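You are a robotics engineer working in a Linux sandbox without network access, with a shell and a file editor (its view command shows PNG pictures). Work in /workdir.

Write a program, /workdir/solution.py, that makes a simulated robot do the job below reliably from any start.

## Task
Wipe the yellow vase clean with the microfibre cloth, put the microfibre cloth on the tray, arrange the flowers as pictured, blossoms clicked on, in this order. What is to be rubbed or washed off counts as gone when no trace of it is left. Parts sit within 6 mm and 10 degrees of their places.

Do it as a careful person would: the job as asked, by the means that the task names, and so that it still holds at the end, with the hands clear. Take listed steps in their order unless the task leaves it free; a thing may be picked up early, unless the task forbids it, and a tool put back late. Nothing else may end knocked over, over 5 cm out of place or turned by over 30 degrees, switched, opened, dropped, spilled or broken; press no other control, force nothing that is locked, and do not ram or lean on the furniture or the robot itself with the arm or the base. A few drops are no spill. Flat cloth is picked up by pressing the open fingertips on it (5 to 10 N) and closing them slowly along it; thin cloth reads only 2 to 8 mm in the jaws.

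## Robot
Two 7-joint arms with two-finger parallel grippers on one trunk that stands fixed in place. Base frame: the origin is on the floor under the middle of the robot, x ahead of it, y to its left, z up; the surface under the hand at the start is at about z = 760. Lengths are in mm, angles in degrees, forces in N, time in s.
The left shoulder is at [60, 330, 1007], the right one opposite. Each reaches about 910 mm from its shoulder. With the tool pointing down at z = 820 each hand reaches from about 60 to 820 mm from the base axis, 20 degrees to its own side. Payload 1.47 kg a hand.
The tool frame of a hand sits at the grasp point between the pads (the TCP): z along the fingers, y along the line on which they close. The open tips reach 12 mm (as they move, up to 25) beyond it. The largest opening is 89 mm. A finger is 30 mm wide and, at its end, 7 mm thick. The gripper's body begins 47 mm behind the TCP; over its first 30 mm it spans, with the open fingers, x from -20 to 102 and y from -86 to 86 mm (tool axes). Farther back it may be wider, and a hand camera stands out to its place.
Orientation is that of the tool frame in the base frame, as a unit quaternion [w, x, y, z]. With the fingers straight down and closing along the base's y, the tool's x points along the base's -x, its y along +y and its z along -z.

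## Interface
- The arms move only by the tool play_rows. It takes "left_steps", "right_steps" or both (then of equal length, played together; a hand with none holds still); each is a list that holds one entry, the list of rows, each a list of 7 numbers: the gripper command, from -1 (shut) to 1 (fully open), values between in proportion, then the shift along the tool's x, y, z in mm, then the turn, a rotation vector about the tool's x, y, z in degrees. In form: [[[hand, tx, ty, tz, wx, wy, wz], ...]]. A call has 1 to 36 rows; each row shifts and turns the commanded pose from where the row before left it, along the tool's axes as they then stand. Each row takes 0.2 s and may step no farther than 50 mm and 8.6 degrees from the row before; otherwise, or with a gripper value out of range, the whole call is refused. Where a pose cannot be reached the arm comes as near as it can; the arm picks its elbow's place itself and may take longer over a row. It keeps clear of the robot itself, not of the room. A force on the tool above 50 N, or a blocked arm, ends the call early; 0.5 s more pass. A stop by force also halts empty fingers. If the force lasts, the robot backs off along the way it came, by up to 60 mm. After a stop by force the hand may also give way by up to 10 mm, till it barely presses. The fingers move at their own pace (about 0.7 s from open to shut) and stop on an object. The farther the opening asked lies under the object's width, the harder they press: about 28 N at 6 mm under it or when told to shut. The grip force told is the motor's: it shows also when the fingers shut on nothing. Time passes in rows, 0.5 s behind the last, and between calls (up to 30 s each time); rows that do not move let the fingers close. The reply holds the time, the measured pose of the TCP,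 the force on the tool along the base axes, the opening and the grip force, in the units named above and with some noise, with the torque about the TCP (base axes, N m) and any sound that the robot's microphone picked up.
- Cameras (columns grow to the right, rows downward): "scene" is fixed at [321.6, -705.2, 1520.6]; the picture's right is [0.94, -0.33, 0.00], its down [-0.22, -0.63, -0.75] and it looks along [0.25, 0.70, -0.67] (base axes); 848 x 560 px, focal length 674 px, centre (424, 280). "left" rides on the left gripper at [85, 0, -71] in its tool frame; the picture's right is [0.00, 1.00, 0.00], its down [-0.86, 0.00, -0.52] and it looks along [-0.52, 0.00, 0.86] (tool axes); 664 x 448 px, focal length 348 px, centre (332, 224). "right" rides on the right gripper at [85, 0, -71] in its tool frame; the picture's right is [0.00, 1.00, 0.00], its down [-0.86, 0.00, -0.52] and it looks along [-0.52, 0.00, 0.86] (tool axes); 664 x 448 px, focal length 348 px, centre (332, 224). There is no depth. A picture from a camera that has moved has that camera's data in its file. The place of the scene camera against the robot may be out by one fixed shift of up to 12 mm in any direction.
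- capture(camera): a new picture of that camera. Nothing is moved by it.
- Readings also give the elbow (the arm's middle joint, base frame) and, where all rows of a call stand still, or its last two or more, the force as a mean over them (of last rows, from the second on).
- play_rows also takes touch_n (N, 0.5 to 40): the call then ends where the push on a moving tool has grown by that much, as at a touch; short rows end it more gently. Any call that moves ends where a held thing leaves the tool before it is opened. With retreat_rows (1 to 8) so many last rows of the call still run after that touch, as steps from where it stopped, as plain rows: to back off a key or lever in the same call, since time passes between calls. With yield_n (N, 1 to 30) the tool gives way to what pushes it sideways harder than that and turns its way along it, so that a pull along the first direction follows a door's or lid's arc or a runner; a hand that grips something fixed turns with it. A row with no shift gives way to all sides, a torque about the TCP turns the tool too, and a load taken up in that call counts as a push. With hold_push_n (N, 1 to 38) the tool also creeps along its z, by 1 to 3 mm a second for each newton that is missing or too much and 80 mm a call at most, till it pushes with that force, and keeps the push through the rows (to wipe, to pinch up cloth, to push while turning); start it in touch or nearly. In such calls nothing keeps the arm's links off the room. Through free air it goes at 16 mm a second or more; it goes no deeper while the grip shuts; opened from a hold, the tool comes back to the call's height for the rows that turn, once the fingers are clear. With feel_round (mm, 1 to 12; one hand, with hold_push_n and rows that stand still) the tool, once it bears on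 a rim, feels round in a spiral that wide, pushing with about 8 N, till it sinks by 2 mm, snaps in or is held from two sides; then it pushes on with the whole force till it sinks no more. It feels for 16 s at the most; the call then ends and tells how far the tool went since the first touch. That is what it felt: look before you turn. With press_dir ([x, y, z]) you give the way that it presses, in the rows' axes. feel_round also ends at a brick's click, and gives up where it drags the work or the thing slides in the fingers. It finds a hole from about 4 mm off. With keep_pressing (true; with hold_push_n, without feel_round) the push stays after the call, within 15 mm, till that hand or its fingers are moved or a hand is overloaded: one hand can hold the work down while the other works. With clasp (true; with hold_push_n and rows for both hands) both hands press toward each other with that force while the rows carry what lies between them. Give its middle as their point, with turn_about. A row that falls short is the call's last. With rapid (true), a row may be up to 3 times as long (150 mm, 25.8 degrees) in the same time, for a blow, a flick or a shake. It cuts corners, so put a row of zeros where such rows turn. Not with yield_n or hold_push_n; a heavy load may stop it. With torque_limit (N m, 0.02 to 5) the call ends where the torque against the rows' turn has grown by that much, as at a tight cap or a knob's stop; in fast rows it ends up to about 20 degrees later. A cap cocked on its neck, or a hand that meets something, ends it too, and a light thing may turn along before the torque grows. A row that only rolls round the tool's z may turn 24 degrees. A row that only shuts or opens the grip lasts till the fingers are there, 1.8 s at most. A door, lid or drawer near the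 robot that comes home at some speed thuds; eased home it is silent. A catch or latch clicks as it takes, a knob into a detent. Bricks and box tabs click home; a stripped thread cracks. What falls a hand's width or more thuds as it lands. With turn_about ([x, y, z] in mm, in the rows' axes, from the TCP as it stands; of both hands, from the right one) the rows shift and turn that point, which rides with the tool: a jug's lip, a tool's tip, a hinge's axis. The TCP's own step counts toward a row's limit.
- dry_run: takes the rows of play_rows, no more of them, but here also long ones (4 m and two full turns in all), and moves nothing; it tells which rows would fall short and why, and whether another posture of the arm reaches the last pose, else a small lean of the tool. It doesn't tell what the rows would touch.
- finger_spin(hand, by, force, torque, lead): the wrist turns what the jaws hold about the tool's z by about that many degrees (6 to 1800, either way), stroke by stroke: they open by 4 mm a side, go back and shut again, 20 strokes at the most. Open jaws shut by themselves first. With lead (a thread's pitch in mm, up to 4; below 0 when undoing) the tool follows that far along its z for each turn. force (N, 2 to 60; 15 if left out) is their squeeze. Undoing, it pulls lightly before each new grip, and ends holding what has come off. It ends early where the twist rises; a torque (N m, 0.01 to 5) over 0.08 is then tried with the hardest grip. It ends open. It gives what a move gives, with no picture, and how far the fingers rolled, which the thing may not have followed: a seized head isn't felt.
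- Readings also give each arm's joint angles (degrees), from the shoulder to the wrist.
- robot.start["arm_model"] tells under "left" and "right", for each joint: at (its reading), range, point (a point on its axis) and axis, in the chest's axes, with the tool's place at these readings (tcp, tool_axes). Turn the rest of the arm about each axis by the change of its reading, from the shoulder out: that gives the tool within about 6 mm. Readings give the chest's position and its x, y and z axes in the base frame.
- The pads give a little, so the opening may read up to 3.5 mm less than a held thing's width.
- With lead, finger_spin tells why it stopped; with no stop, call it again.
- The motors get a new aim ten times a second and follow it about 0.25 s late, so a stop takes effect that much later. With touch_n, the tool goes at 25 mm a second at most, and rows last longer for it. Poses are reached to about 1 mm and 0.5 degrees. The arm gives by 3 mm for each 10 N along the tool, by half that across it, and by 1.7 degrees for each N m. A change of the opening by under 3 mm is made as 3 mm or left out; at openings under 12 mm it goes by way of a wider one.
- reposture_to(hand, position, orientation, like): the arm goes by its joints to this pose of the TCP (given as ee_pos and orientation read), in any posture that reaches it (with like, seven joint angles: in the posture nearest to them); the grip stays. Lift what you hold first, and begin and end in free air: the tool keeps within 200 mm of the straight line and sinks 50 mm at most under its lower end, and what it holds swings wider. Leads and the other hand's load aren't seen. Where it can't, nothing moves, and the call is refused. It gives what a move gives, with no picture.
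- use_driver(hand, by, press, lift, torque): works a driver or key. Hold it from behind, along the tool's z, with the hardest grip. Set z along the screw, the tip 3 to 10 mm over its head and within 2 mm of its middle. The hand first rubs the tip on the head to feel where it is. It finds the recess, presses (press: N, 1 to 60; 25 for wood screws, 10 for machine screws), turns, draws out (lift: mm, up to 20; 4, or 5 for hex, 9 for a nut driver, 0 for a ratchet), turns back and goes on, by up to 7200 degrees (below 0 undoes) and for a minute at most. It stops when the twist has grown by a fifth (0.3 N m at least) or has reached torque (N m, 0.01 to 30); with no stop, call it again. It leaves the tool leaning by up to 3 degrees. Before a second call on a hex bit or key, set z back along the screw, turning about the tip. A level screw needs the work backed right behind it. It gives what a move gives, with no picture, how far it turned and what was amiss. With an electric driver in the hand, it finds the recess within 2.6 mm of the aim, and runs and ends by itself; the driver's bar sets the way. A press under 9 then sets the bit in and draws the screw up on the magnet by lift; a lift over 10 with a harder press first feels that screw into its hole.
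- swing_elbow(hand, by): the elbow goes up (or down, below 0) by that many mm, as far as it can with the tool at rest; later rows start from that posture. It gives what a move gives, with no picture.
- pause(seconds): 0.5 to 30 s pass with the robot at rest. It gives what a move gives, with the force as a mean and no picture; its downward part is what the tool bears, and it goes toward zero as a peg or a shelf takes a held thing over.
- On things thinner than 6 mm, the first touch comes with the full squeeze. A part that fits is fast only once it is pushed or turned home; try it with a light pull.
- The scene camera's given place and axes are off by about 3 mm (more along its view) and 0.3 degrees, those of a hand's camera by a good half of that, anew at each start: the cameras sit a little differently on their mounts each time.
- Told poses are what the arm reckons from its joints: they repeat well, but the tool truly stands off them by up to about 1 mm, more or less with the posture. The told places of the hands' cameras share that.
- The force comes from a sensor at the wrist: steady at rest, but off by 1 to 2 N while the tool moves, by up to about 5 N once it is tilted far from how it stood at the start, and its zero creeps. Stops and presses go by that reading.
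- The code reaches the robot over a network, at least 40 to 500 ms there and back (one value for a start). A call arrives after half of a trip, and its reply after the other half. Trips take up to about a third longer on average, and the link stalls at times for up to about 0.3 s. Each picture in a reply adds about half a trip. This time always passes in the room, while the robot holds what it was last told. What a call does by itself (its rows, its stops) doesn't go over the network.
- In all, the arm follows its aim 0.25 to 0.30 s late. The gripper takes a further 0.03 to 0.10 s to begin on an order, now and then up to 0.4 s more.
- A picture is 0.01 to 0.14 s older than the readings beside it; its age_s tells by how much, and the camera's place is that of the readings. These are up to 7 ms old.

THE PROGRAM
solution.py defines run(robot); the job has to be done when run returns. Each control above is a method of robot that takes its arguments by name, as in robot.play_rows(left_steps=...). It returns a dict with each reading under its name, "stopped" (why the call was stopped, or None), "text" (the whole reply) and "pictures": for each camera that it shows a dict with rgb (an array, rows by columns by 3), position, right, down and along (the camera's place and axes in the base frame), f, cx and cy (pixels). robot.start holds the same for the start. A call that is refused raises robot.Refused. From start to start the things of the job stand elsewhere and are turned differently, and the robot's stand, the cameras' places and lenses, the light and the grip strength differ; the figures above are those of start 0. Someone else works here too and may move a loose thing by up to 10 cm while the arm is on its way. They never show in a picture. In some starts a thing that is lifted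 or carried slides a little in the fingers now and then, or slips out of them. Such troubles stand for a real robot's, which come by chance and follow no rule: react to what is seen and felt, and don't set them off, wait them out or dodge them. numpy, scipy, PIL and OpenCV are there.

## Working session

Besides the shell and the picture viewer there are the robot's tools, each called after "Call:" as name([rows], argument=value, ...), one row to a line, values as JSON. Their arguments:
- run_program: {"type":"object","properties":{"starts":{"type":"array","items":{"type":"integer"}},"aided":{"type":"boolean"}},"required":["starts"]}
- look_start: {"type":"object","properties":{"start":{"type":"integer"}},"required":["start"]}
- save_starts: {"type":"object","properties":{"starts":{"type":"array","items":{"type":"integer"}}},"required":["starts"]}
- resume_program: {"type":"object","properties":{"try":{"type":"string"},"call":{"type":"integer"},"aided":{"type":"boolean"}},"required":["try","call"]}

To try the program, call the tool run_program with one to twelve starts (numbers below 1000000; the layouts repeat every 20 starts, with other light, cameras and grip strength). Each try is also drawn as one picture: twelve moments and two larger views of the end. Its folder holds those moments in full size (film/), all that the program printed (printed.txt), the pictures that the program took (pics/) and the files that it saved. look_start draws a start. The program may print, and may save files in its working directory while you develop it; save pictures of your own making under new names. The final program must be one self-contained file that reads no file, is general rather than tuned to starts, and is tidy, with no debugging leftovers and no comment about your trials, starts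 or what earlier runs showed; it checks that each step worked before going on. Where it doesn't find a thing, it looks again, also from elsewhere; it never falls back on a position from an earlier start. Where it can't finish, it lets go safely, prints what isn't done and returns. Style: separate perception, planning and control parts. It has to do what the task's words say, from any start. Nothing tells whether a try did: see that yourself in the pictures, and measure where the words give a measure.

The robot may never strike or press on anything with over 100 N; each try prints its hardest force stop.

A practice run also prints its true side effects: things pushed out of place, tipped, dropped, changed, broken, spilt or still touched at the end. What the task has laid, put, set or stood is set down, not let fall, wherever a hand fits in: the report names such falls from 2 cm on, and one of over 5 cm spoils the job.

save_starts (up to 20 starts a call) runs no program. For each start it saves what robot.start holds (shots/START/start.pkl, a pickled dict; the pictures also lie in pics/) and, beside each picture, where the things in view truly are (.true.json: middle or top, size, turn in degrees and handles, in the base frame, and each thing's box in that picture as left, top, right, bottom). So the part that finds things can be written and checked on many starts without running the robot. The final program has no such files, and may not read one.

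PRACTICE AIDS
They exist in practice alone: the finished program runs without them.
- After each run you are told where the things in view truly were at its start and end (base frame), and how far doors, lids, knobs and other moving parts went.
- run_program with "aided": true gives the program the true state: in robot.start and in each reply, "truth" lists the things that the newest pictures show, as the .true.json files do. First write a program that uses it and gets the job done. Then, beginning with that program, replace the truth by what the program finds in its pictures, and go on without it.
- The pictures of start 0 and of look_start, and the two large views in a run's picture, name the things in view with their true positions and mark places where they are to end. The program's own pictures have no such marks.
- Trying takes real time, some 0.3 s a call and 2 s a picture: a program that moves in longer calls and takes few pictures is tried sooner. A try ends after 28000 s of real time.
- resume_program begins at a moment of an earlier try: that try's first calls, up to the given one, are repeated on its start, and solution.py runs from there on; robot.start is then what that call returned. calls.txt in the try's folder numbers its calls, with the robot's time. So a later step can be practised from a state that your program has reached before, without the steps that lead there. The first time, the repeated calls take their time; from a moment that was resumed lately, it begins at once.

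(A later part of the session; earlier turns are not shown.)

```bash
cd /workdir; cat src/c_see.py
```

```text
# =============================================================================
# Perception: pictures, colours and the fitting of shapes
# =============================================================================
def ramp(values, low, high):
    return np.clip((values - low) / (high - low), 0, 1)


def above_neighbours(values, size):
    """The values less the median of so many pixels around."""
    values = values - np.median(values[::8, ::8])
    steps = np.clip(128 + 70 * values, 0, 255).astype(np.uint8)
    return values - (cv2.medianBlur(steps, size) - 127.5) / 70


def colour_map(name, logs):
    """How much each pixel looks like the named colour; a step of 1 is a clear edge.

    Lamps and daylight change the warmth of a surface, but hardly its tint.
    """
    red, blue, light = logs[..., 0] - logs[..., 1], logs[..., 2] - logs[..., 1], logs.mean(2)
    tint, warmth = 0.85 * red + 0.5 * blue, 0.5 * red - 0.85 * blue
    green = ramp(tint, -0.14, -0.5)
    plain = ramp(np.abs(tint + 0.05), 0.3, 0.15) * ramp(light, 3.7, 4.2)

    def above_usual(values):
        usual = np.median(values[::4, ::4][plain[::4, ::4] > 0.5 * plain.max()])
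        return plain * np.maximum(values - usual + 0.7, 0)

    makers = {
        "green": lambda: green,
        "holder": lambda: green * ramp(warmth, 0.3, 0.15),
        "cloth": lambda: green * ramp(red, -0.45, -0.6) * ramp(warmth, 0.12, 0.02),
        "pink": lambda: ramp(np.minimum(tint, red + 0.7 * blue), 0.06, 0.28),
        "blue": lambda: ramp(blue, 0.2, 0.5),
        "stain": lambda: ramp(above_neighbours(tint + 0.5 * blue, 25), 0.02, 0.2),
        "odd": lambda: ramp(np.abs(above_neighbours(light, 61)), 0.08, 0.3) * ramp(np.abs(tint + 0.05), 0.25, 0.15),
        "gold": lambda: ramp(warmth, 0.25, 0.7) * ramp(red, 0.0, 0.15),
        "light": lambda: 1.5 * light,
        "top": lambda: ramp(light - np.percentile(light[::4, ::4], 65), -0.75, -0.35),
        "brown": lambda: 5 * np.minimum(red, 0.4),
        "any": lambda: np.dstack([3.5 * light, 5 * tint, 4 * warmth]),
        "white": lambda: above_usual(2 * light - 5 * warmth + 12 * tint),
        "yellow": lambda: above_usual(1.5 * light + 2 * warmth - 12 * tint),
        "wood": lambda: above_usual(7 * np.minimum(warmth, 0.4) + 6 * tint + 0.5 * light),
        "pale": lambda: above_usual(1.5 * light - 5 * warmth),
    }
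    return makers[name]().astype(np.float32)


class View:
    """A picture from a hand, whose camera truly stands so far off its told place."""

    def __init__(self, picture, offset):
        self.position, self.focal = np.add(picture["position"], offset), float(picture["f"])
        self.axes = unit([picture["right"], picture["down"], picture["along"]])
        self.tool = pose(self.position, self.axes.T) @ inverse(CAMERA_IN_TOOL)
        lens = np.array([[self.focal, 0, picture["cx"] - 0.5], [0, self.focal, picture["cy"] - 0.5], [0, 0, 1]])
        self.matrix = lens @ np.hstack([self.axes, -self.axes @ self.position[:, None]])
        self.layers = [np.log(cv2.GaussianBlur(picture["rgb"].astype(np.float32), (0, 0), 0.7) + 8)]
        self.hidden, self.maps, self.masked = np.zeros(picture["rgb"].shape[:2], np.uint8), {}, {}

    def without(self, pieces):
        """The same view, in which what the convex pieces cover counts as unseen."""
        view = copy.copy(self)
        view.hidden, view.masked = self.hidden.copy(), {}
        for pixels, depths in map(self.project, pieces):
            if (depths > 20).sum() > 2:
                cv2.fillConvexPoly(view.hidden, cv2.convexHull(pixels[depths > 20].round().astype(np.int32)), 1)
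        return view

    def within(self, place):
        """The same view for things that are given in the frame of that place."""
        view = copy.copy(self)
        view.position, view.axes = carry(inverse(place), self.position), self.axes @ place[:3, :3]
        view.matrix = self.matrix @ place
        return view

    def shared_with(self, views):
        """A view of those colours that other views from this hand show too, which are those of its load."""
        view = copy.copy(self)
        view.layers, view.maps, view.masked = [layer for other in (self, *views) for layer in other.layers], {}, {}
        return view

    def project(self, points):
        """Pixels and depths of points."""
        scaled = points @ self.matrix[:, :3].T + self.matrix[:, 3]
        return scaled[..., :2] / np.maximum(scaled[..., 2:], 1), scaled[..., 2]

    def frames(self, points, margin=0.0):
        """Whether the points lie in the picture, or within so many mm of it."""
        pixels, depths = self.project(points)
        half = np.array(self.hidden.shape[::-1]) / 2
        excess = (np.abs(pixels - half) - half).max(-1)
        return (depths > 20) & (excess * depths < margin * self.focal)

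    def map(self, colour):
        if colour not in self.maps:
            self.maps[colour] = np.min([colour_map(colour, layer) for layer in self.layers], axis=0)
        return self.maps[colour]

    def sample(self, colour, places, points):
        """The colour map at the points of a thing at each of the places; NaN where unseen."""
        if colour not in self.masked:
            self.masked[colour] = self.map(colour).copy()
            self.masked[colour][self.hidden > 0] = np.nan
        matrices = (self.matrix @ places).astype(np.float32)
        across, down, depth = (matrices[:, i, :3] @ points.T.astype(np.float32) + matrices[:, i, 3:]
                               for i in range(3))
        scale = 1 / np.maximum(depth, 1)
        return cv2.remap(self.masked[colour], across * scale, down * scale, cv2.INTER_LINEAR, borderValue=[np.nan] * 4)

    def outline(self, place, pieces, covers, width):
        """Points just inside and outside the joint outline of convex pieces, in the thing's frame."""
        hulls, rims = [], []
        for piece in [*pieces, *covers]:
            pixels = self.project(carry(place, piece))[0]
            order = cv2.convexHull(pixels.astype(np.float32), returnPoints=False)[:, 0]
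            order = np.append(order, order[0])
            sides = np.diff(pixels[order], axis=0)
            normals = unit(sides[:, ::-1] * (1, -1))
            hulls.append((normals, dot(normals, pixels[order[:-1]])))
            run = np.append(0, np.cumsum(norm(sides)))
            stops = np.arange(0.5, int(np.clip(run[-1] / 3, 6, 70))) * run[-1] / int(np.clip(run[-1] / 3, 6, 70))
            points = np.stack([np.interp(stops, run, c) for c in piece[order].T], 1)
            rims.append((points, normals[np.searchsorted(run, stops) - 1]))
        inner, outer = [], []
        for own, (points, normals) in enumerate(rims[:len(pieces)]):
            pixels, depths = self.project(carry(place, points))
            free = np.ones(len(points), bool)
            for other, (facing, offsets) in enumerate(hulls):
                if other != own:
                    free &= ((pixels + width * normals) @ facing.T - offsets).max(1) > 0.5 * width
            steps = (normals * (width * depths / self.focal)[:, None]) @ self.axes[:2] @ place[:3, :3]
            inner.append((points - steps)[free])
            outer.append((points + steps)[free])
        return np.vstack([*inner, pieces[0][:1]]), np.vstack([*outer, pieces[0][:1]])


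@dataclass
class Cue:
    """Points of a thing that show more of a colour than their partners, or than a half.

    With the colour "any", every difference from the partners counts.
    """
    colour: str
    inner: np.ndarray
    outer: np.ndarray = None
    weight: float = 1.0


@dataclass
class Look:
    """How a thing shows in pictures: by the outline of its convex pieces and by further cues."""
    colour: str
    pieces: list
    cues: list = field(default_factory=list)
    covers: list = field(default_factory=list)
    reach: float = 60.0
    weight: float = 1.0   # how much the colour counts along the outline
    edge: float = 0.0     # how much a step of any kind counts there
    details: tuple = ()   # looks of portions that count on their own

    def cues_in(self, view, place, width):
        inner, outer = view.outline(place, self.pieces, self.covers, width)
        cues = [Cue(self.colour, inner, outer, self.weight), Cue("any", inner, outer, self.edge), *self.cues]
        return ([cue for cue in cues if cue.weight and len(cue.inner) > 1]
                + [cue for detail in self.details for cue in detail.cues_in(view, place, width)])


def agreement(views, cues, places, reach=60.0):
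    """How well each of the places agrees with the views, up to about 0.7; cues has a list for each view."""
    total, weight = np.zeros(len(places)), np.full(len(places), 1e-6)
    for view, listed in zip(views, cues):
        shown = np.flatnonzero(view.frames(origin(places), reach))
        for cue in listed:
            weight += 0.2 * cue.weight / len(views)
            for part in (shown[i:i + 20000] for i in range(0, len(shown), 20000)):
                steps = view.sample(cue.colour, places[part], cue.inner)
                if cue.outer is None:
                    steps = 2 * steps - 1
                else:
                    steps = steps - view.sample(cue.colour, places[part], cue.outer)
                if cue.colour == "any":
                    steps = norm(steps) - 0.25
                known = np.isfinite(steps)
                total[part] += cue.weight * np.tanh(1.2 * np.where(known, steps, 0)).mean(1)
                weight[part] += cue.weight * (0.1 + 0.9 * known.mean(1))
    return total / weight


def nudged(place, changes, pivot, across):
    """The place after rows of a shift and a rotation vector.

    They count along its own axes (or with y toward across), about the point at pivot on its z axis.
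    """
    sideways = axis_of(place, 0) if across is None else np.cross(across, axis_of(place))
    hinge = frame(carry(place, pivot * Z), axis_of(place), sideways)
    moves = pose(changes[..., :3], Rotation.from_rotvec(changes[..., 3:], degrees=True).as_matrix())
    return hinge @ moves @ inverse(hinge) @ place


def match(views, look, place):
    """How well the views agree with a thing at that place."""
    return float(agreement(views, [look.cues_in(view, place, 1.5) for view in views], place[None], np.inf)[0])


def fit(views, look, place, spread, pivot=0.0, across=None, stiffness=0.01,
        widths=(4, 3, 2.5, 2, 1.5, 1.5, 1, 1, 1, 1), start=None):
    """The pose near the given one that agrees best with the views, and that agreement.

    spread tells how far the pose may be off, as a row for nudged; start, in shares of it, narrows
    the search. Widths are the cues' sizes in pixels, round by round.
    """
    views = [view for view in views if view.frames(carry(place, pivot * Z), look.reach)]
    if not views:
        return place, 0.0
    random, spread = np.random.default_rng(0), np.array(spread, float)
    mean, scatter = (np.zeros(6), np.eye(6)) if start is None else (start, 0.12 * np.eye(6))
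    for width in widths:
        cues = [look.cues_in(view, nudged(place, mean * spread, pivot, across), width) for view in views]
        trials = random.multivariate_normal(mean, scatter, 150) * (spread > 0)
        scores = agreement(views, cues, nudged(place, trials * spread, pivot, across), np.inf)
        best = trials[np.argsort(stiffness * dot(trials, trials) - scores)[:15]]
        scatter = 0.3 * scatter + 0.7 * (best - mean).T @ (best - mean) / len(best)
        mean = best.mean(0)
    place = nudged(place, mean * spread, pivot, across)
    return place, match(views, look, place)


def leading(places, scores, count, apart, points=np.zeros((1, 3))):
    """Indices of the best places whose given points keep apart."""
    order, chosen = np.argsort(-scores)[:4000], []
    spots = carry(places[order], points)
    while len(order) and len(chosen) < count:
        chosen.append(order[0])
        distances = norm(spots - spots[0]).mean(1)
        order, spots = order[distances > apart], spots[distances > apart]
    return chosen


def search(views, cues, places, count, apart, reach=60.0, **options):
    """The best of many places, by cues that are alike in all views."""
    scores = agreement(views, [cues] * len(views), places, reach)
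    return places[leading(places, scores, count, apart, **options)]


# =============================================================================
# Perception: how the things look
# =============================================================================
def rod(radius, low, high):
    return np.vstack([ring(radius, low), ring(radius, high)])


def along(*heights):
    return np.multiply.outer(np.array(heights, float), Z)


def slab(size, low, high):
    return np.stack(grid((-size[0] / 2, size[0] / 2), (-size[1] / 2, size[1] / 2), (low, high)), 1)


def border(corners, width, count=8):
    """Points within and beyond the sides of a flat, upright-cornered outline."""
    share = np.linspace(0.1, 0.9, count)[:, None]
    inner, outer = [], []
    for a, b in zip(corners, np.roll(corners, 1, 0)):
        out = width * unit((a + b) / 2 - corners.mean(0))
        inner.append(a + share * (b - a) - out)
        outer.append(a + share * (b - a) + out)
    return np.vstack(inner), np.vstack(outer)


def top_corners(size):
    return np.array([(-1, -1, 2), (-1, 1, 2), (1, 1, 2), (1, -1, 2)]) * size / 2


def hole_cue(mouths, radius, weight, depth=0.0):
    """Dark holes in lighter rings."""
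    return Cue("light", carry(mouths, ring(radius, 0.0, 8)).reshape(-1, 3),
               carry(mouths, ring(0.3 * radius, -depth, 8)).reshape(-1, 3), weight)


def blossom_look(colour, edge):
    centre = Cue("gold", ring(1.2, 17.7, 8), ring(5.5, 17.7, 8), 0.35)
    return Look(colour, [TUBE, *carry(turn(Z, np.arange(5) * 72.0), PETAL)], [centre], reach=15, edge=edge)


TUBE = rod(6, 0, 17)
STEM = rod(2.25, 0, 52)
BUD = np.vstack([ring(2.5, 93), rod(BUD_WIDTH / 2, 99, BUD_TOP)])
PEG = rod(2.8, BUD_TOP, SPRIG_LENGTH)
LEAVES = np.vstack([ring(2.5, 44), ring(14, 62), ring(18, 80), ring(17, 97)])
SPRIG_BODY = Cue("green", np.vstack([along(5, 15, 25, 35, 45, 55, 65, 75, 85, 102, 108, 114),
                                    ring(5, 64, 4), ring(6, 74, 4)]), weight=0.6)
SPRIG_LOOK = Look("green", [STEM, BUD, PEG], [SPRIG_BODY], [LEAVES])
BLOSSOM_LOOKS = {"pink": blossom_look("pink", 0.0), "white": blossom_look("white", 0.6)}
PLUG = np.vstack([ring(24.5, 0, 24), ring(27, PLUG_SINKS, 24)])
HOLDER_LOOK = Look("green", [rod(38, 21.5, 24.5), PLUG, *carry(HOLDER_MOUTHS, rod(6.2, -25, 0))],
                   [hole_cue(HOLDER_MOUTHS, 4.8, 1.0, 1.5),
                    Cue("light", ring(28.5, 25, 24), ring(24.5, 25, 24), 0.3)], reach=20)
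VASE_THROAT = Cue("light", ring(32, 137), ring(12, 120), 0.5)  # dark within the light rim
VASE_LOOK = Look("yellow", [np.vstack([ring(r, h, 32) for r, h in zip(VASE_RADII[i:j], VASE_HEIGHTS[i:j])])
                            for i, j in ((0, 7), (6, 9), (8, 11))], [VASE_THROAT], reach=20)
< truncated lines 304-413 >
...(np.arange(20, 330, 20), X)

    def edges(width):
        return [Cue("top", front + (width + 10) * X, front - width * X), Cue("top", front + 50 * X, None, 0.5),
                Cue("top", side + width * Y, side - width * Y, 0.5)]

    corners = spots(20)
    place = search(views, edges(22), turned(corners[corners[:, 0] < 500], turn(Z, np.arange(-15, 16, 3))), 1, 1, 400)
    band = Cue("brown", np.vstack([front + 4 * X] * 2), np.vstack([front + 18 * X, front - 10 * X]), 2.0)
    dx, dy, yaw = grid(np.arange(-24, 121, 3), np.arange(-24, 25, 6), np.arange(-4, 4.1, 0.5))
    places = place @ pose(np.outer(dx, X) + np.outer(dy, Y)) @ turn(Z, yaw)
    return search(views, [*edges(5), band], places, 1, 1, 400)[0]


@dataclass
class Ground:
    """The poses of what stands about on the table."""
    table: np.ndarray
    stand: np.ndarray
    tray: np.ndarray
    leaflet: np.ndarray
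    bottle: np.ndarray

    @classmethod
    def find(cls, views, known=None):
        """Find it all; what is hidden now counts as unmoved, if it is known."""
        places = {"table": known.table if known else find_table(views)}
        for name, finder, least in (("leaflet", find_leaflet, 0.2), ("stand", find_stand, 0.25),
                                    ("tray", find_tray, 0.25), ("bottle", find_bottle, 0.08)):
            place, score = finder(views, getattr(known, name, None))
            if score < least and not known:
                raise Trouble(f"the {name} is not seen")
            places[name] = place if score >= least else getattr(known, name)
            if name == "leaflet":  # it is as pale as the tray, and about as large
                views = blanked(views, [carry(places[name], LEAFLET_FACE)])
        return cls(**places)

    def inside(self, points):
        """How far the points lie within the table's edges."""
        on_table = carry(inverse(self.table), points)
        return np.minimum(on_table[..., :2].min(-1), TABLE_WIDTH - on_table[..., 1])

    def peril(self, points):
        """How near a thing that falls from the points would come to bouncing off the table, from 0 to 2."""
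        return np.clip(1 - (self.inside(points) - (points[..., 2] - TABLE_Z) / 2) / 80, 0, 2)

    def height(self, points, margin=0.0):
        """The height of the surface under the points, with the stand and the tray grown by a margin."""
        heights = np.full(np.shape(points)[:-1], TABLE_Z)
        for place, size in ((self.tray, TRAY_SIZE), (self.stand, STAND_SIZE)):
            inside = (np.abs(carry(inverse(place), points))[..., :2] < size[:2] / 2 + margin).all(-1)
            heights = np.where(inside, TABLE_Z + size[2], heights)
        return heights

    def settle(self, part):
        """Lift the part's pose out of the surface that it lies on."""
        points = carry(part.place, np.vstack(PART_LOOKS[part.kind].pieces))
        part.place = shifted(part.place, np.clip((self.height(points, -5) - points[:, 2]).max(), 0, 5) * Z)
        return part

    def open_spots(self, step, around, radius, margin):
        """Points on the surfaces where a loose thing may lie; near an edge on both levels."""
        points = spots(step, around, radius)
        by_leaflet = carry(inverse(self.leaflet), points)
        points = points[(self.inside(points) > margin) & (points[:, 0] < FARTHEST)
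                        & ((by_leaflet[:, 0] < LEAFLET_FACE[0, 0] - margin)
                           | (np.abs(by_leaflet[:, 1]) > LEAFLET_FACE[1, 1] + margin))]
        levels = [points * (1, 1, 0) + np.outer(self.height(points, edge), Z) for edge in (-20, 20)]
        return np.unique(np.vstack(levels), axis=0)


def holder_finder(views, kind, points):
    """A search for the holder, upright or leaning, with its underside near one of the points."""
    places = pose(coloured(views, "green", points + 25 * Z, 0.0) - 25 * Z)
    rough = replace(PART_LOOKS[kind], cues=[])
    leans = np.vstack([[np.eye(4)], turn(heading(np.arange(0, 360, 45)), 12)])
    variants = (pose(25 * Z) @ leans[:, None] @ turn(Z, np.arange(0, 90, 10)) @ pose(-25 * Z)).reshape(-1, 4, 4)

    def best(views):
        starts = search(views, [Cue("holder", ring(32, 25), ring(46, 20))], places, 2, 30, 0.0)
        place, _ = best_fit(views, rough, starts, (5, 5, 6, 12, 12, 0), pivot=25, widths=(5, 4, 3, 3, 2, 2))
        if place is None:
            return None, 0.0
        starts = search(views, HOLDER_LOOK.cues, place @ variants, 4, 6, points=origin(HOLDER_MOUTHS))
        return best_fit(views, HOLDER_LOOK, starts, (2, 2, 3, 7, 7, 6), pivot=25)

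    return best


def sprig_finder(views, kind, points):
    """A search for a sprig that stands or lies with its leaves over one of the points."""
    line = along(5, 15, 25, 35, 104, 112)
    cues = [SPRIG_BODY, Cue("green", np.vstack([line, line]), np.vstack([line + 10 * Y, line - 10 * Y]))]
    postures = []
    for height, elevation, step in ((14, 8, 10), (28, 22, 10), (20, -19, 10), (64, 85, 60)):
        ways = frame(np.zeros(3), heading(np.arange(0, 360, step), elevation)) @ pose(-65 * Z)
        places = turned(coloured(views, "green", points + height * Z, 0.0), ways)
        postures.append(places[np.argsort(-agreement(views, [cues] * len(views), places))[:1500]])

    def best(views):
        starts = np.vstack([search(views, cues, places, 2, 15, points=along(0, 118)) for places in postures])
        starts = search(views, cues, starts, 6, 5, points=along(0, 118))
        return best_fit(views, PART_LOOKS[kind], starts, (5, 3, 4, 5, 7, 0), pivot=60)

    return best


def blossom_finder(views, colour, points):
    """A search for a blossom of that colour that stands, lies or is upside down at one of the points."""
    look, rolls = PART_LOOKS[colour], turn(Z, np.arange(0, 72, 18))
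    ways = np.vstack([rolls, pose(PETAL_TOP * Z) @ turn(X, 180) @ rolls, tipped(np.arange(0, 360, 20))])
    body = np.vstack([ring(5, 14, 8), ring(10, 18, 8)])
    blobs = {colour: Cue(colour, body, ring(25, 12))}
    if colour == "white":  # seen from its shaded side, it is darker than the table, as its shadow is
        blobs["odd"] = Cue("odd", body, ring(28, 12))
    starts = []
    for name, cue in blobs.items():
        for seed in search(views, [cue], pose(coloured(views, name, points + 15 * Z, -0.1) - 15 * Z), 10, 20, 0.0):
            near = pose(points[norm(points - origin(seed)) < 24])
            widths = {view: 2.5 * view.focal / view.project(origin(seed))[1] for view in views
                      if view.frames(origin(seed), look.reach)}
            scores = [agreement(widths, [look.cues_in(view, seed @ way, width) for view, width in widths.items()],
                                near @ way, np.inf) for way in ways]
            places = (near @ ways[:, None]).reshape(-1, 4, 4)
            starts += list(places[leading(places, np.ravel(scores), 3, 7, along(0, 22))])

    spreads = {True: (2.5, 2.5, 2, 3, 3, 14), False: (2, 3, 3, 8, 4, 16)}  # on end, or on its side
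    places = [fit(views, look, place, spreads[abs(axis_of(place)[2]) > 0.8], 15)[0] for place in starts]
    return lambda views: strongest((place, match(views, look, place)) for place in places)


def part_pieces(parts):
    """Convex pieces that cover the parts with a little to spare."""
    return [carry(part.place, piece + 2 * unit(piece - piece.mean(0)) + 2 * unit(piece * (1, 1, 0)))
            for part in parts for piece in (*PART_LOOKS[part.kind].pieces, *PART_LOOKS[part.kind].covers)]


def blanked(views, pieces):
    return [view.without(pieces) for view in views]


def find_parts(views, kind, points, count):
    """Up to so many parts of a kind, the clearest first; each is blanked out before the next is looked for."""
    best = {"holder": holder_finder, "sprig": sprig_finder}.get(kind, blossom_finder)(views, kind, points)
    found = []
    for _ in range(count):
        part = Part(kind, *best(views))
        if part.score < FAINT:
            break
        if kind == "sprig" or all(norm(part.middle() - other.middle()) > 20 for other in found):
            found.append(part)
        views = blanked(views, part_pieces([part]))
    return found


def refit_part(views, part, size=1.0):
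    """The part as the views show it near its pose."""
    spread = {"holder": (3, 3, 3, 4, 4, 5), "sprig": (3, 3, 3, 4, 4, 0)}.get(part.kind, (2.5, 2.5, 2.5, 4, 4, 8))
    return Part(part.kind, *fit(views, PART_LOOKS[part.kind], part.place, np.multiply(spread, size),
                                PART_MIDDLES[part.kind]))


def track(views, look, place, spread, pivot, across=None):
    """The pose of a thing that was last known at that place, and its agreement; it may have slid far."""
    views = [view for view in views if view.frames(carry(place, pivot * Z), look.reach)]
    trials = np.random.default_rng(0).normal(size=(12000, 6)) * np.outer(np.linspace(0.3, 2.5, 12000), np.sign(spread))
    places = nudged(place, trials * spread, pivot, across)
    scores = agreement(views, [look.cues_in(view, place, 2.5) for view in views], places, np.inf)
    best = None
    for i in leading(places, scores - 0.03 * norm(trials), 4, 3, np.vstack(look.pieces)[::8]):
        found = fit(views, look, place, spread, pivot, across, 0.007, (2.5, 2, 2, 1.5, 1.5, 1, 1, 1, 1, 1), trials[i])
        best = found if best is None or found[1] > best[1] + 0.02 else best
    return best


def past_load(views, part):
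    """The views of a hand, without the part that sits so in its fingers."""
    return [view.without(part_pieces([Part(part.kind, view.tool @ part.place)])) for view in views]


def find_held(views, part, grip):
    """The part as it sits in the fingers, from views of that hand."""
    views = [view.within(view.tool) for view in views]
    if part.kind == "sprig":  # its end stands free only if the green behind it is taken away
        views = [views[-1].shared_with(views[:-1])]
    return Part(part.kind, *track(views, HELD_LOOKS[part.kind], part.place, grip.slack, grip.heights[0], Y))


def has_slid(before, after, part, limit=40):
    """Whether the held part shows at another place than in an earlier view of its hand, up to limit pixels off."""
    before = before.within(before.tool)
    own = before.without(part_pieces([part])).hidden > before.hidden
    if part.kind == "sprig":
        own &= before.map("green") > 0.5
    inner = np.s_[limit:-limit, limit:-limit]
    if own[inner].sum() < 50:
        return False
    scores = np.nan_to_num(cv2.matchTemplate(after.map("light"), before.map("light")[inner], cv2.TM_CCOEFF_NORMED,
                                             mask=own[inner].astype(np.uint8)), posinf=0.0)
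    pixels = norm(np.subtract(np.unravel_index(scores.argmax(), scores.shape), limit))
    return scores.max() > scores[limit, limit] + 0.2 and pixels * before.project(part.middle())[1] > 1.5 * before.focal


def find_standing(views, place, ground):
    """A sprig that stands on the ground about so; from above, its leaves hide all but its bud."""
    sight = carry(place, BUD_TOP * Z) - views[-1].position
    start = shifted(place, sight * (ground.height(origin(place)) - origin(place)[2]) / sight[2])
    return Part("sprig", *track(views, BUD_LOOK, start, (3, 3, 0, 1.5, 1.5, 0), BUD_TOP))


def find_planted(views, look, seat, least):
    """The pose of a sprig that stands in its seat, where it may lean; or None if it agrees less than asked."""
    place, score = track(views, look, seat, (0, 0, 1.5, 2.2, 2.2, 0), SPRIG_SINKS / 2)
    in_seat = angle_between(axis_of(place), axis_of(seat)) < 7.5 and norm(origin(place) - origin(seat)) < 6
    return place if score > least and in_seat else None


def find_swayed(views, sprig):
    """The pose of a planted sprig, shifted as its top has swayed."""
    place, score = track(views, BUD_LOOK, sprig, (1.5, 1.5, 0, 0, 0, 0), BUD_TOP)
    return place if score > max(CLEAR, match(views, BUD_LOOK, sprig) + 0.03) else sprig


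def find_crowned(views, colour, seat):
    """The pose of a sprig in its seat, by the blossom on it and turned as that is; or None."""
    look, crown = replace(BLOSSOM_LOOKS[colour], reach=120), pose(BUD_TOP * Z)
    place, score = track(views, look, seat @ crown, (0, 0, 1.5, 2.5, 2.5, 16), SPRIG_SINKS / 2 - BUD_TOP)
    return place @ inverse(crown) if score > CLEAR and angle_between(axis_of(place), axis_of(seat)) < 10 else None


def find_shown(views, sprig, grip, closing):
    """A sprig that a hand holds from its side, by its top; it may have swung about the line of closing."""
    found = None
    for swing in (1, 4):
        spread = np.add(grip.slack, (1, 1, 1, 1, 0, 0)) * (1, 1, 1, 1, swing, 0)
        part = Part("sprig", *track(views, TOP_LOOK, sprig.place, spread, grip.heights[0], closing))
        found = part if found is None or part.score > found.score + 0.03 else found
    return found


@dataclass
class Mark:
    """A mark on the vase's wall: its middle and its half sizes, as azimuth and height."""
    azimuth: float
    height: float
    sweep: float
    rise: float


def covered(seen, mark):
    """Whether the azimuths that are seen take in the whole mark."""
    wanted = mark.azimuth + np.linspace(-1, 1, 5)[:, None] * (mark.sweep + 10)
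    return bool((np.abs(wrap(seen - wanted)).min(1, initial=180) < 2).all())


def find_mark(views, vase, least, within=None):
    """The largest mark of at least so many mm2 on the vase, or None; and the azimuths that are seen well."""
    azimuths, heights = grid(np.arange(0, 360, 1.5), np.arange(24, 126, 1.5))
    points = origin(vase) + vase_radius(heights)[:, None] * heading(azimuths) + np.outer(heights, Z)
    slope = np.degrees(np.arctan((vase_radius(heights - 6) - vase_radius(heights + 6)) / 12))
    stain, best = np.zeros(len(points)), np.full(len(points), 0.3)
    for view in views:
        sight = view.position - points
        at_rim = points - origin(vase) + sight * ((VASE_HEIGHTS[-1] - heights) / sight[:, 2])[:, None]
        facing = dot(unit(sight), heading(azimuths, slope)) * (norm(at_rim[:, :2]) > VASE_RADII[-1] + 5)
        values = view.sample("stain", pose()[None], points)[0]
        better = (facing > best) & np.isfinite(values)
        stain[better], best[better] = values[better], facing[better]
    seen = (best > 0.3)[(heights > 55) & (heights < 100)].reshape(240, -1).mean(1) > 0.7
    if within:
        stain *= np.abs(wrap(azimuths - within.azimuth)) < within.sweep + 15
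    marked = (stain > 0.5).reshape(240, -1)
    centre = 1.5 * ndimage.uniform_filter1d(marked.sum(1, float), 25, mode="wrap").argmax()
    offsets = wrap(azimuths - centre)
    chosen = marked.ravel() & (np.abs(offsets) < 35)
    if 1.8 * chosen.sum() < least:
        return None, 1.5 * np.flatnonzero(seen)
    (left, right), (low, high) = (np.percentile(values[chosen], (2, 98)) for values in (offsets, heights))
    mark = Mark(centre + (left + right) / 2, (low + high) / 2, (right - left) / 2, (high - low) / 2)
    return mark, 1.5 * np.flatnonzero(seen)
```

```bash
cd /workdir; sed -n 300,416p src/c_see.py
```

```text
                    Cue("light", ring(28.5, 25, 24), ring(24.5, 25, 24), 0.3)], reach=20)
VASE_THROAT = Cue("light", ring(32, 137), ring(12, 120), 0.5)  # dark within the light rim
VASE_LOOK = Look("yellow", [np.vstack([ring(r, h, 32) for r, h in zip(VASE_RADII[i:j], VASE_HEIGHTS[i:j])])
                            for i, j in ((0, 7), (6, 9), (8, 11))], [VASE_THROAT], reach=20)
MOUTH_LOOK = replace(VASE_LOOK, cues=[Cue("light", ring(34, 141, 32), ring(29, 141, 32), 2.0)])  # from close above
STAND_LOOK = Look("wood", [slab(STAND_SIZE, 0, STAND_SIZE[2])], [hole_cue(pose(STAND_SOCKETS), 7, 0.6)], reach=100)
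TRAY_LOOK = Look("pale", [slab(TRAY_SIZE, 0, TRAY_SIZE[2])] + [
    slab(size, 0, TRAY_RIM) + (x, y, 0) for size, x, y in (
        ((4, TRAY_SIZE[1]), -179.5, 0), ((4, TRAY_SIZE[1]), 179.5, 0), ((TRAY_SIZE[0], 4), 0, 133))], reach=150)
LEAFLET_LOOK = Look("pale", [LEAFLET_FACE], reach=200, edge=1.0)
BOTTLE_LOOK = Look("blue", [rod(BOTTLE_RADIUS - 3, 8, 130)], reach=40)
PART_LOOKS = {"holder": HOLDER_LOOK, "sprig": SPRIG_LOOK, **BLOSSOM_LOOKS}
# A sprig from its side, where its top stands free; from its top, where the bud stands before the leaves;
# and from behind, where the stem's end stands free.
TOP_LOOK = Look("green", [BUD, PEG], [Cue("green", along(*range(58, 98, 4)), weight=0.3),
                                      Cue("green", along(*range(101, 117, 2)), along(*range(123, 139, 2)), 0.4)],
                [LEAVES], reach=120, edge=0.3, details=[Look("green", [PEG], covers=[BUD], weight=0.5)])
BUD_BODY = Cue("green", np.vstack([along(65, 75, 85, 102, 108, 114), ring(4, 105, 6)]), weight=0.3)
BUD_LOOK = Look("green", [BUD, PEG], [BUD_BODY], reach=120, weight=0.3, edge=1.0,
                details=[Look("green", [piece], weight=0.0, edge=0.4) for piece in (PEG, ring(BUD_WIDTH / 2, BUD_TOP))])
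STEM_LOOK = Look("green", [STEM, BUD, PEG], [Cue("green", along(*range(2, 30, 3)), along(*range(-9, -37, -3)), 0.6)],
                 [LEAVES], details=[Look("green", [rod(2.25, 0, 2)], covers=[rod(2.4, 4, 52)], weight=0.6)])
HELD_LOOKS = {"holder": HOLDER_LOOK, "sprig": STEM_LOOK,
              "pink": replace(BLOSSOM_LOOKS["pink"], weight=0.5, edge=1.0),
              "white": replace(BLOSSOM_LOOKS["white"], weight=0.0, edge=1.0)}  # it lies in the hand's shadow


# =============================================================================
# Perception: finding the things
# =============================================================================
FAINT, CLEAR, SURE = 0.18, 0.3, 0.45  # agreements: worth a closer look, confirmed, and beyond doubt
FARTHEST = 860.0                      # the hands reach no farther ahead
SURE_OF_BUD = 0.54                    # leaves have many edges, so a bud has to agree better


def spots(step, around=None, radius=150.0):
    """Points at the table's height, all over the reach of the arms or around a point."""
    if around is None:
        return np.stack(grid(np.arange(120, 1050, step), np.arange(-700, 560, step), [TABLE_Z]), 1)
    span = np.arange(-radius, radius + 1, step)
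    return np.stack(grid(span + around[0], span + around[1], [TABLE_Z]), 1)


def turned(points, turns):
    """Every one of the turns at every one of the points."""
    return (pose(points)[:, None] @ turns).reshape(-1, 4, 4)


def coloured(views, colour, points, least):
    """Those of the points that show the colour in most views."""
    return points[agreement(views, [[Cue(colour, np.zeros((1, 3)))]] * len(views), pose(points), 0.0) > least]


def strongest(fits):
    """The one of the poses with their agreements that agrees best."""
    return max(fits, key=lambda found: found[1], default=(None, 0.0))


def best_fit(views, look, places, spread, **options):
    """The best fit from several starts, and its agreement."""
    return strongest(fit(views, look, place, spread, **options) for place in places)


def find_flat(views, look, corners, known):
    """A board, tray or sheet with the given corners, turned by up to 45 degrees; near its place, if that is known."""
    points, yaw = (spots(22), 0.0) if known is None else (spots(22, origin(known), 132), azimuth_of(axis_of(known, 0)))
    places = turned(points, turn(Z, yaw + np.arange(-45, 46, 5)))
    starts = search(views, [Cue(look.colour, *border(corners, 18))], places, 8, 60, look.reach, points=corners)
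    rough = sorted((fit(views, look, start, (14, 14, 0, 0, 0, 6), widths=(12, 10, 8, 6, 5, 4, 3, 2, 2, 1.5),
                        stiffness=0.002) for start in starts), key=lambda found: -found[1])
    return best_fit(views, look, [place for place, _ in rough[:3]] + [known] * (known is not None), (6, 6, 0, 0, 0, 2))


def find_stand(views, known):
    place, score = find_flat(views, STAND_LOOK, top_corners(STAND_SIZE), known)
    if known is not None:
        return place, score
    return best_fit(views, STAND_LOOK, place @ turn(Z, np.arange(4) * 90.0), (6, 6, 0, 0, 0, 2))


def find_tray(views, known):
    return find_flat(views, TRAY_LOOK, top_corners(TRAY_SIZE), known)


def find_leaflet(views, known):
    return find_flat(views, LEAFLET_LOOK, LEAFLET_FACE, known)


def find_bottle(views, known):
    points = spots(15, None if known is None else origin(known))
    starts = search(views, [Cue("blue", rod(20, 20, 110))], pose(points), 1, 50)
    return best_fit(views, BOTTLE_LOOK, starts, (12, 12, 0, 0, 0, 0), widths=(8, 6, 4, 3, 2, 2))


def find_cloth(views):
    """The middle of the cloth on the table, or None; the holder has a like colour but is smaller."""
    points = spots(5)
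    shown = agreement(views, [[Cue("cloth", 20 * Z[None])]] * len(views), pose(points), 20.0) > 0
    patches = ndimage.label(ndimage.binary_opening(shown.reshape(len(np.unique(points[:, 0])), -1), iterations=4))[0]
    sizes = np.bincount(patches.ravel(), minlength=2)[1:]
    return points[patches.ravel() == 1 + sizes.argmax()].mean(0) if 25 * sizes.max() > CLOTH_RADIUS ** 2 else None


def find_vase(views, around=None):
    points = spots(8, around)
    cues = [Cue("yellow", ring(28, 55, 12), ring(85, 10, 12)), replace(VASE_THROAT, weight=1.5)]
    starts = search(views, cues, pose(points[points[:, 0] < FARTHEST]), 8, 30, 20.0)
    place, _ = best_fit(views, VASE_LOOK, starts, (10, 10, 0, 0, 0, 0), widths=(10, 8, 6, 4, 3, 2), stiffness=0.002)
    return fit(views, VASE_LOOK, place, (2, 2, 0, 0, 0, 0), widths=(2, 2, 1.5, 1.5, 1.5))


def find_table(views):
    """The table's front right corner, with the top along its x and y."""
    front, side = np.outer(np.arange(30, 800, 30), Y), np.outer(np.arange(20, 330, 20), X)

    def edges(width):
        return [Cue("top", front + (width + 10) * X, front - width * X), Cue("top", front + 50 * X, None, 0.5),
```

```bash
cd /workdir; cat src/h_job.py | sed -n 95,480p
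```

```text
        self.hold_vase(arm, plan)
        axis, start = pose(origin(cell.scene.vase)), arm.tool
        try:
            arm.go(*(axis @ turn(Z, np.linspace(0, share * turning, 11)[1:]) @ inverse(axis) @ arm.aim))
        finally:
            self.turned += azimuth_of(carry(pose(axes=arm.tool[:3, :3] @ start[:3, :3].T), X))
            self.let_go(arm)

    def rub(self, hold, start, wipe):
        """Rub over the mark with the cloth, harder at each pass, while the other hand holds the vase."""
        cell, height = self.cell, wipe.mark.height
        hand, keeper = cell.call(start.side), cell.arms[hold.side]
        keeper.grip(FULL_OPENING)
        self.pinch_cloth(hand)
        cell.travel(hand, start.joints)
        self.hold_vase(keeper, hold)
        try:
            wipe.foot = origin(cell.scene.vase)
            hand.go(wipe.ready(), wipe.tool(0, height, 38))
            if not hand.touch(wipe.tool(0, height, 0), 3, step=5):
                raise Trouble("the cloth does not meet the vase")
            offset = dot(origin(hand.tool) - origin(wipe.tool(0, height, 0)), heading(wipe.facing, 15))
            depth, self.passes = min(3 + 2 * self.passes, 9), self.passes + 1
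            if not hand.move(*wipe.strokes((-1, 0, 1), offset - depth),
                             *wipe.strokes((0.5, 1.5, -0.5, -1.5, 0), offset - depth - 2),
                             wipe.tool(0, height, offset + 20), hand.refuge):
                raise Trouble(f"the wiping hand was stopped: {hand.stopped}")
        finally:
            cell.withdraw(hand)
            self.let_go(keeper)

    def pinch_cloth(self, arm):
        cell, scene = self.cell, self.cell.scene
        arm.grip(BY_FOLD.opening)
        for _ in range(5):
            if scene.cloth is None:
                break
            toward = unit((arm.kinematics.points[0] - scene.cloth) * (1, 1, 0))
            points = scene.cloth + np.outer((0, 12, 24), toward) + (scene.ground.height(scene.cloth) - TABLE_Z) * Z
            plan = cell.planner().cloth(arm.side, points)
            if plan is None:
                raise Trouble("the cloth is out of reach")
            cell.travel(arm, plan.joints)
            before, scene.cloth = scene.cloth, find_cloth([cell.look(arm, scene.cloth)])
            if scene.cloth is None or norm(scene.cloth - before) > 12:
                continue
            arm.go(shifted(plan.tool, 22 * Z))
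            if arm.touch(shifted(plan.tool, -16 * Z), 4, step=5):
                commands = [*(2 * np.linspace(52, 4, 7) / FULL_OPENING - 1), -1]
                arm.play([[command, 0, 0, 0, 0, 0, 0] for command in commands], hold_push_n=7)
                arm.command, arm.aim = -1.0, arm.tool
                arm.go(arm.refuge)
                if BY_FOLD.widths[0] < arm.opening < BY_FOLD.widths[1]:
                    arm.held, scene.cloth = Held(Part("cloth", pose(30 * Z)), BY_FOLD), None
                    return
            arm.go(arm.refuge, opening=BY_FOLD.opening)
        raise Lost("the cloth is not picked up")

    def lay_cloth(self, arm):
        cell, scene = self.cell, self.cell.scene
        points = carry(scene.ground.tray, np.array([(-15, 0, 5), (-30, 15, 5), (-50, 30, 5), (-75, 45, 5)], float))
        plan = cell.planner().cloth(arm.side, points)
        if plan is None:
            raise Trouble("the tray is out of reach")
        cell.travel(cell.call(arm.side), plan.joints)
        arm.go(shifted(plan.tool, 22 * Z), step=30)
        arm.touch(shifted(plan.tool, -5 * Z), 3, step=5)
        scene.cloth = origin(arm.release().place) * (1, 1, 0) + TABLE_Z * Z
        arm.go(arm.refuge)

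    def check_cloth(self):
        """Make sure that the cloth lies on the tray, and pick it up if it does not."""
        cell, scene = self.cell, self.cell.scene
        arm = cell.face(origin(scene.ground.tray), 170, 65, 330)
        scene.cloth = find_cloth([cell.look(arm)]) if arm else scene.cloth
        if scene.cloth is None:
            raise Lost("the cloth is not seen")
        self.cloth_away = (np.abs(carry(inverse(scene.ground.tray), scene.cloth))[:2]
                           < TRAY_SIZE[:2] / 2 - CLOTH_RADIUS).all()
        if not self.cloth_away:
            plan = cheapest(cell.planner().cloth(side, scene.cloth[None]) for side in SIDES)
            if plan is None:
                raise Trouble("the cloth is out of reach")
            self.pinch_cloth(cell.call(plan.side))


# =============================================================================
# Control: building the posy
# =============================================================================
class Florist:
    """Mounts the holder, the sprigs and the blossoms."""

    def __init__(self, cell):
        self.cell = cell
        self.unheard = set()  # tubes whose blossoms were pressed on without a click

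    def advance(self, kind, tube):
        """Do the next thing that brings a part of that kind to its tube."""
        cell = self.cell
        arm = next((arm for arm in cell.arms.values() if arm.held), None)
        if arm is None:
            return self.pick(kind, tube)
        if arm.held.part.kind == kind and arm.held.grip.use == "pass":
            plan = cell.planner().show(arm.side, arm.held, tube)
            if plan:
                return self.hand_over(arm, plan, tube)
        elif arm.held.part.kind == kind and arm.held.grip.use == "mount" and arm.held.misses < 3:
            plan = cell.planner().put(arm.side, arm.held, tube)
            if plan:
                cell.travel(cell.call(arm.side), plan.joints)
                return {"holder": self.seat, "sprig": self.plant}.get(kind, self.click)(arm, plan, tube)
        return self.set_down(arm)

    def pick(self, kind, tube):
        """Take up the handiest part of that kind, unless a closer look calls for another plan."""
        cell, scene = self.cell, self.cell.scene
        parts = [part for part in scene.loose if part.kind == kind]
        first = cell.planner().fetch(parts, tube) if parts else None
        if first is None:
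            raise Lost(f"no {NAMES[kind]} is seen within reach")
        arm, part = cell.call(first.side), first.part
        arm.grip(first.grip.opening)
        cell.travel(arm, first.joints)
        ahead = carry(inverse(arm.aim), part.middle())[0] - 5
        cell.relocate(cell.peek(arm, part.middle(), [(ahead, 45), (ahead, -45)]), part)
        plan = cell.planner().fetch([part], tube)
        if plan is None or plan.side != arm.side or arm.error(backed(plan.tool, HOVER)) > 80:
            return
        if plan.grip is not first.grip:
            arm.grip(plan.grip.opening)
        cell.travel(arm, plan.joints)
        look = PART_LOOKS[kind]
        if match([cell.look(arm, part.middle())], look, part.place) < 0.4 * match(part.views[-1:], look, part.place):
            return
        for other in scene.loose:  # the fingers may disturb them
            other.views = []
        scene.misses.append(plan.tool)
        self.close_in(arm, plan.tool, plan.grip.graze)
        if plan.grip is BY_TIPS:
            return self.shove(arm, part, plan.way)
        arm.seize(part, plan.grip)
        scene.misses.pop()
        scene.loose.remove(part)
        arm.refuge = shifted(arm.aim, lift_of(part))
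        arm.go(arm.refuge, step=20)

    @staticmethod
    def close_in(arm, tool, deeper=0.0):
        """Bring the fingers to the tool pose by a part, and if they can so much deeper."""
        if arm.touch(backed(tool, -deeper), 4, step=5):
            if dot(origin(tool) - origin(arm.tool), axis_of(tool)) > 3:
                raise Trouble(f"the {arm.side} fingers meet something on their way")
            arm.move(backed(arm.aim, 1))

    @staticmethod
    def shove(arm, part, way):
        """Push the part along with the shut fingertips that stand behind it."""
        start = arm.aim
        arm.touch(shifted(start, way), 5, step=5)
        part.place, part.views = shifted(part.place, 0.8 * (origin(arm.aim) - origin(start))), []
        clear = shifted(arm.aim, -5 * unit(way))
        arm.refuge = backed(clear, HOVER)
        arm.go(clear, arm.refuge, step=20)

    def hand_over(self, giver, showing, tube):
        """Pass the sprig to the other hand, which takes it by the bud; if that fails, lay it down."""
        cell, taker = self.cell, giver.partner
        cell.park(taker)
        cell.travel(giver, showing.joints)
        taker.grip(FULL_OPENING)
        try:
            for views in cell.flanks([taker], giver.load().place, (5, 25), giver):
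                sprig = find_shown(views, giver.load(), giver.held.grip, axis_of(giver.tool, 1))
                if sprig.score > SURE:
                    break
            else:
                raise Trouble("the bud is not made out in the hand")
            giver.held.part.place = inverse(giver.tool) @ sprig.place
            planner = cell.planner()
            plan = planner.take(taker.side, sprig.place, giver.kinematics.obstacles(giver.joints, giver.held.leaving()),
                                planner.lean_costs(taker.side, "sprig", tube))
            if plan is None:  # it has to be shown in another way
                return
            taker.grip(BY_BUD.opening)
            cell.travel(taker, plan.joints)
            self.close_in(taker, plan.tool)
            taker.seize(sprig, BY_BUD)
        except Trouble:
            cell.withdraw(taker)
            self.set_down(giver)
            raise
        giver.release()
        taker.refuge, giver.refuge = taker.aim, backed(giver.aim, HOVER)
        giver.go(giver.refuge)

    def set_down(self, arm):
        """Set what the hand holds on a free spot of the table."""
        cell = self.cell
        if arm.held.part.kind in BLOSSOM_LOOKS:
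            part = find_held([cell.look(arm)], arm.held.part, arm.held.grip)
            arm.held.part = part if part.score > CLEAR else arm.held.part
        plan = cell.planner().rest(arm.side, arm.held)
        if plan is None:
            raise Trouble(f"there is no room to set the {NAMES[arm.held.part.kind]} down")
        cell.travel(cell.call(arm.side), plan.joints)
        arm.go(shifted(plan.tool, 14 * Z))
        arm.touch(shifted(plan.tool, -6 * Z), 2.5, step=3)
        cell.scene.loose.append(arm.release())
        arm.go(backed(arm.aim, 40), arm.refuge)

    def study(self, arm, target, offsets):
        """Measure how the part sits in the waiting hand; gives views of the target with that part blanked out."""
        for _ in range(3):
            views = self.cell.peek(arm, target, offsets)
            part = find_held(views, arm.held.part, arm.held.grip)
            if not has_slid(views[0], views[-1], part):
                break
        if part.score < CLEAR:
            self.set_down(arm)
            raise Trouble(f"the {NAMES[part.kind]} is not made out in the hand")
        arm.held.part = replace(part, views=views[-1:])
        return past_load(views, part)

    def aim_at(self, arm, plan, tube):
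        """The tool pose that mounts the part as it now sits, or None if that is far from the planned one."""
        seats = self.cell.scene.seats(arm.held.part.kind, tube)
        if arm.held.part.kind != "holder":
            seats = seats[0] @ turn(Z, np.arange(360.0))
        tool = nearest(seats @ inverse(arm.held.part.place), plan.tool)
        near = norm(origin(tool) - origin(plan.tool)) < 20 and norm(turn_between(tool, plan.tool)) < 10
        return tool if near else None

    def seat(self, arm, plan, tube):
        """Set the holder into the vase."""
        cell, scene = self.cell, self.cell.scene
        views = self.study(arm, origin(scene.vase) + 100 * Z, 55 * CROSS)
        place, score = strongest([fit(views, VASE_LOOK, scene.vase, (3, 3, 0, 0, 0, 0)),
                                  find_vase(views, origin(scene.vase))])
        if score < FAINT:
            raise Lost("the vase is not where it was seen")
        scene.vase = fit(views, MOUTH_LOOK, place, (3, 3, 0, 0, 0, 0))[0]
        tool = self.aim_at(arm, plan, tube)
        if tool is None:
            return
        self.feel_in(arm, tool, tool @ arm.held.part.place, PLUG_SINKS, 4 * PROBES[1:], 4.0)
        holder = arm.release()
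        arm.refuge = backed(arm.aim, HOVER)
        arm.go(arm.refuge)
        holder = refit_part(cell.peek(arm, holder.middle(), 40 * CROSS[::2]), holder)
        if holder.score < CLEAR:
            raise Lost("the holder is not seen in the vase")
        if abs(origin(holder.place)[2] - TABLE_Z - HOLDER_SEAT) > 9 or angle_between(axis_of(holder.place), Z) > 7:
            scene.loose.append(holder)
            raise Trouble("the holder does not sit straight")
        scene.put_holder(holder.place)

    def feel_in(self, arm, tool, seat, depth, offsets, force, early=0.0):
        """Bring a peg and its hole together along the seat's axis; gives how far they stay short of home.

        At the tool pose they are home, so deep inside each other. The sideways offsets are tried in turn.
        Pictures tell least about the line of sight, so the aim moves along that line by as much as the
        hole's rim is met early.
        """
        part, out, hold = arm.held.part, axis_of(seat), inverse(seat) @ tool
        sight = unit(origin(tool @ CAMERA_IN_TOOL) - origin(tool @ part.place))
        for offset in offsets @ frame(np.zeros(3), out, axis_of(tool, 0))[:3, :2].T:
            seat = shifted(seat, sight * early / max(dot(sight, out), 0.5))
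            arm.go(shifted(seat @ hold, (depth + 9) * out))
            view = self.cell.look(arm)
            if has_slid(part.views[-1], view, part):
                break
            if part.kind in BLOSSOM_LOOKS:  # its seat is a sprig, which each touch may tip in its tube
                seat = find_swayed(past_load([view], part), seat)
            home = shifted(seat @ hold, offset)
            start = shifted(home, (depth + 5) * out)
            arm.go(start)
            met = arm.touch(shifted(home, -(5 + depth / 4) * out), force, step=force)  # a light touch needs short rows
            short = dot(origin(arm.tool) - origin(home), out)
            if met and short < min(depth / 2, 8):
                return short
            arm.move(start, step=20)
            if not met:
                break
            early = (short - depth) * (abs(short - depth) < 10)
        arm.held.misses += 1
        raise Trouble(f"the {NAMES[part.kind]} does not find its seat")

    def plant(self, arm, plan, tube):
        """Stick the sprig's stem into its tube."""
        cell, scene = self.cell, self.cell.scene
        if not cell.follow_posy(self.study(arm, origin(scene.holder), 55 * CROSS), CLEAR):
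            raise Lost("the holder is not where it was seen")
        tool, seat = self.aim_at(arm, plan, tube), scene.seats("sprig", tube)[0]
        if tool is None:
            return
        self.feel_in(arm, tool, seat, SPRIG_SINKS - 1, 2.5 * (PROBES if arm.held.misses else PROBES[:2]), 3.0)
        arm.release()
        scene.sprigs[tube] = inverse(scene.holder) @ seat
        arm.refuge = backed(arm.aim, 40)
        arm.go(arm.refuge)
        self.review(arm, [tube])

    def click(self, arm, plan, tube):
        """Press the blossom onto the peg of its sprig."""
        cell, scene = self.cell, self.cell.scene
        views = self.study(arm, carry(scene.sprig(tube).place, BUD_TOP * Z), 35 * CROSS)
        if arm.held.misses or not self.follow(views, tube):
            self.seek(tube)
            cell.travel(arm, plan.joints)
        tool, sprig = self.aim_at(arm, plan, tube), scene.sprig(tube).place
        if tool is None:
            return
        arm.heard = ""
        short = self.feel_in(arm, tool, sprig, PEG_SINKS, 1.2 * PROBES, 2.0, PEG_EARLY)
        clicked = self.press_home(arm, tube, (15, 18))
        if not clicked and abs(short) > 2.2:  # it may rest beside the peg
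            arm.held.misses += 1
            raise Trouble(f"the {NAMES[arm.held.part.kind]} does not click")
        arm.release()
        scene.blossoms.add(tube)
        arm.refuge = backed(arm.aim, 40)
        arm.go(arm.refuge)
        self.review(arm, [tube])
        if not clicked:
            self.nudge(tube)

    def press_home(self, arm, tube, forces):
        """Press on the blossom with one force after the other; tells whether it has clicked."""
        scene = self.cell.scene
        # Aimed at the vase's belly, the push tips neither the holder nor the vase.
        push = origin(scene.vase) + 55 * Z - carry(scene.sprig(tube).place, BUD_TOP * Z)
        for force in forces:
            if "snap" not in arm.heard:
                arm.press(force, push)
        return "snap" in arm.heard

    def nudge(self, tube):
        """Press a blossom that has not clicked with the shut fingertips, which cannot slide on it."""
        cell = self.cell
        self.unheard.add(tube)
        plan = cheapest(cell.planner().nudge(side, tube) for side in SIDES)
        if plan:
            arm = cell.call(plan.side)
            cell.travel(arm, plan.joints)
            arm.grip(0)
            arm.heard = ""
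            arm.go(backed(plan.tool, 4))
            if arm.touch(backed(plan.tool, -14), 2, step=2) and self.press_home(arm, tube, (20, 26)):
                self.unheard.remove(tube)
            arm.go(arm.refuge)
            self.review(arm, [tube])

    def follow(self, views, tube, look=BUD_LOOK, least=SURE_OF_BUD):
        """Whether the views show the blossom of that tube in its place, or else its bud; notes how the sprig leans."""
        scene = self.cell.scene

        def find():
            seat = scene.seats("sprig", tube)[0]
            if tube in scene.blossoms:
                return find_crowned(views, blossom_colour(tube), seat)
            return find_planted(views, look, seat, least)

        place = find()
        if place is None and self.cell.follow_posy(views):
            place = find()
        if place is not None:
            scene.sprigs[tube] = inverse(scene.holder) @ place
        return place is not None

    def seek(self, tube):
        """Look from other places for what was last mounted in the tube; strike it off if it is not there."""
        cell, scene = self.cell, self.cell.scene
        arms = [arm for arm in cell.arms.values() if arm.held] or cell.arms.values()
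        for views in cell.flanks(arms, scene.sprig(tube).place, (50, 70) if tube in scene.blossoms else (5, 25)):
            if self.follow(views, tube, TOP_LOOK, SURE):
                return
        if tube in scene.blossoms:
            scene.blossoms.remove(tube)
        else:
            del scene.sprigs[tube]
        raise Lost("a flower is not seen in its place")

    def review(self, arm, tubes):
        """Make sure of what was last mounted in the tubes: from the waiting hand, and then from elsewhere."""
        target = np.mean([carry(self.cell.scene.sprig(tube).place, BUD_TOP * Z) for tube in tubes], axis=0)
        views = self.cell.peek(arm, target, 35 * CROSS[:3]) if arm else []
```

```bash
cd /workdir/dev; python fv.py 026 1047 41,49,57,81,84,86 70 3 2>&1 | tail -20; grep -E "PRINT" ../runs/026_start1047/log.txt
```

```text
 679.9  2031 PRINT Trouble: the pink blossom does not find its seat.
 730.7  2148 PRINT Trouble: the pink blossom does not find its seat.
 761.3  2221 PRINT Trouble: the pink blossom does not find its seat.
 960.7  2641 PRINT Trouble: the pink blossom does not find its seat.
 987.6  2705 PRINT Trouble: the pink blossom does not find its seat.
1018.5  2775 PRINT Trouble: the pink blossom does not find its seat.
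1097.1  2903 PRINT Done.
```

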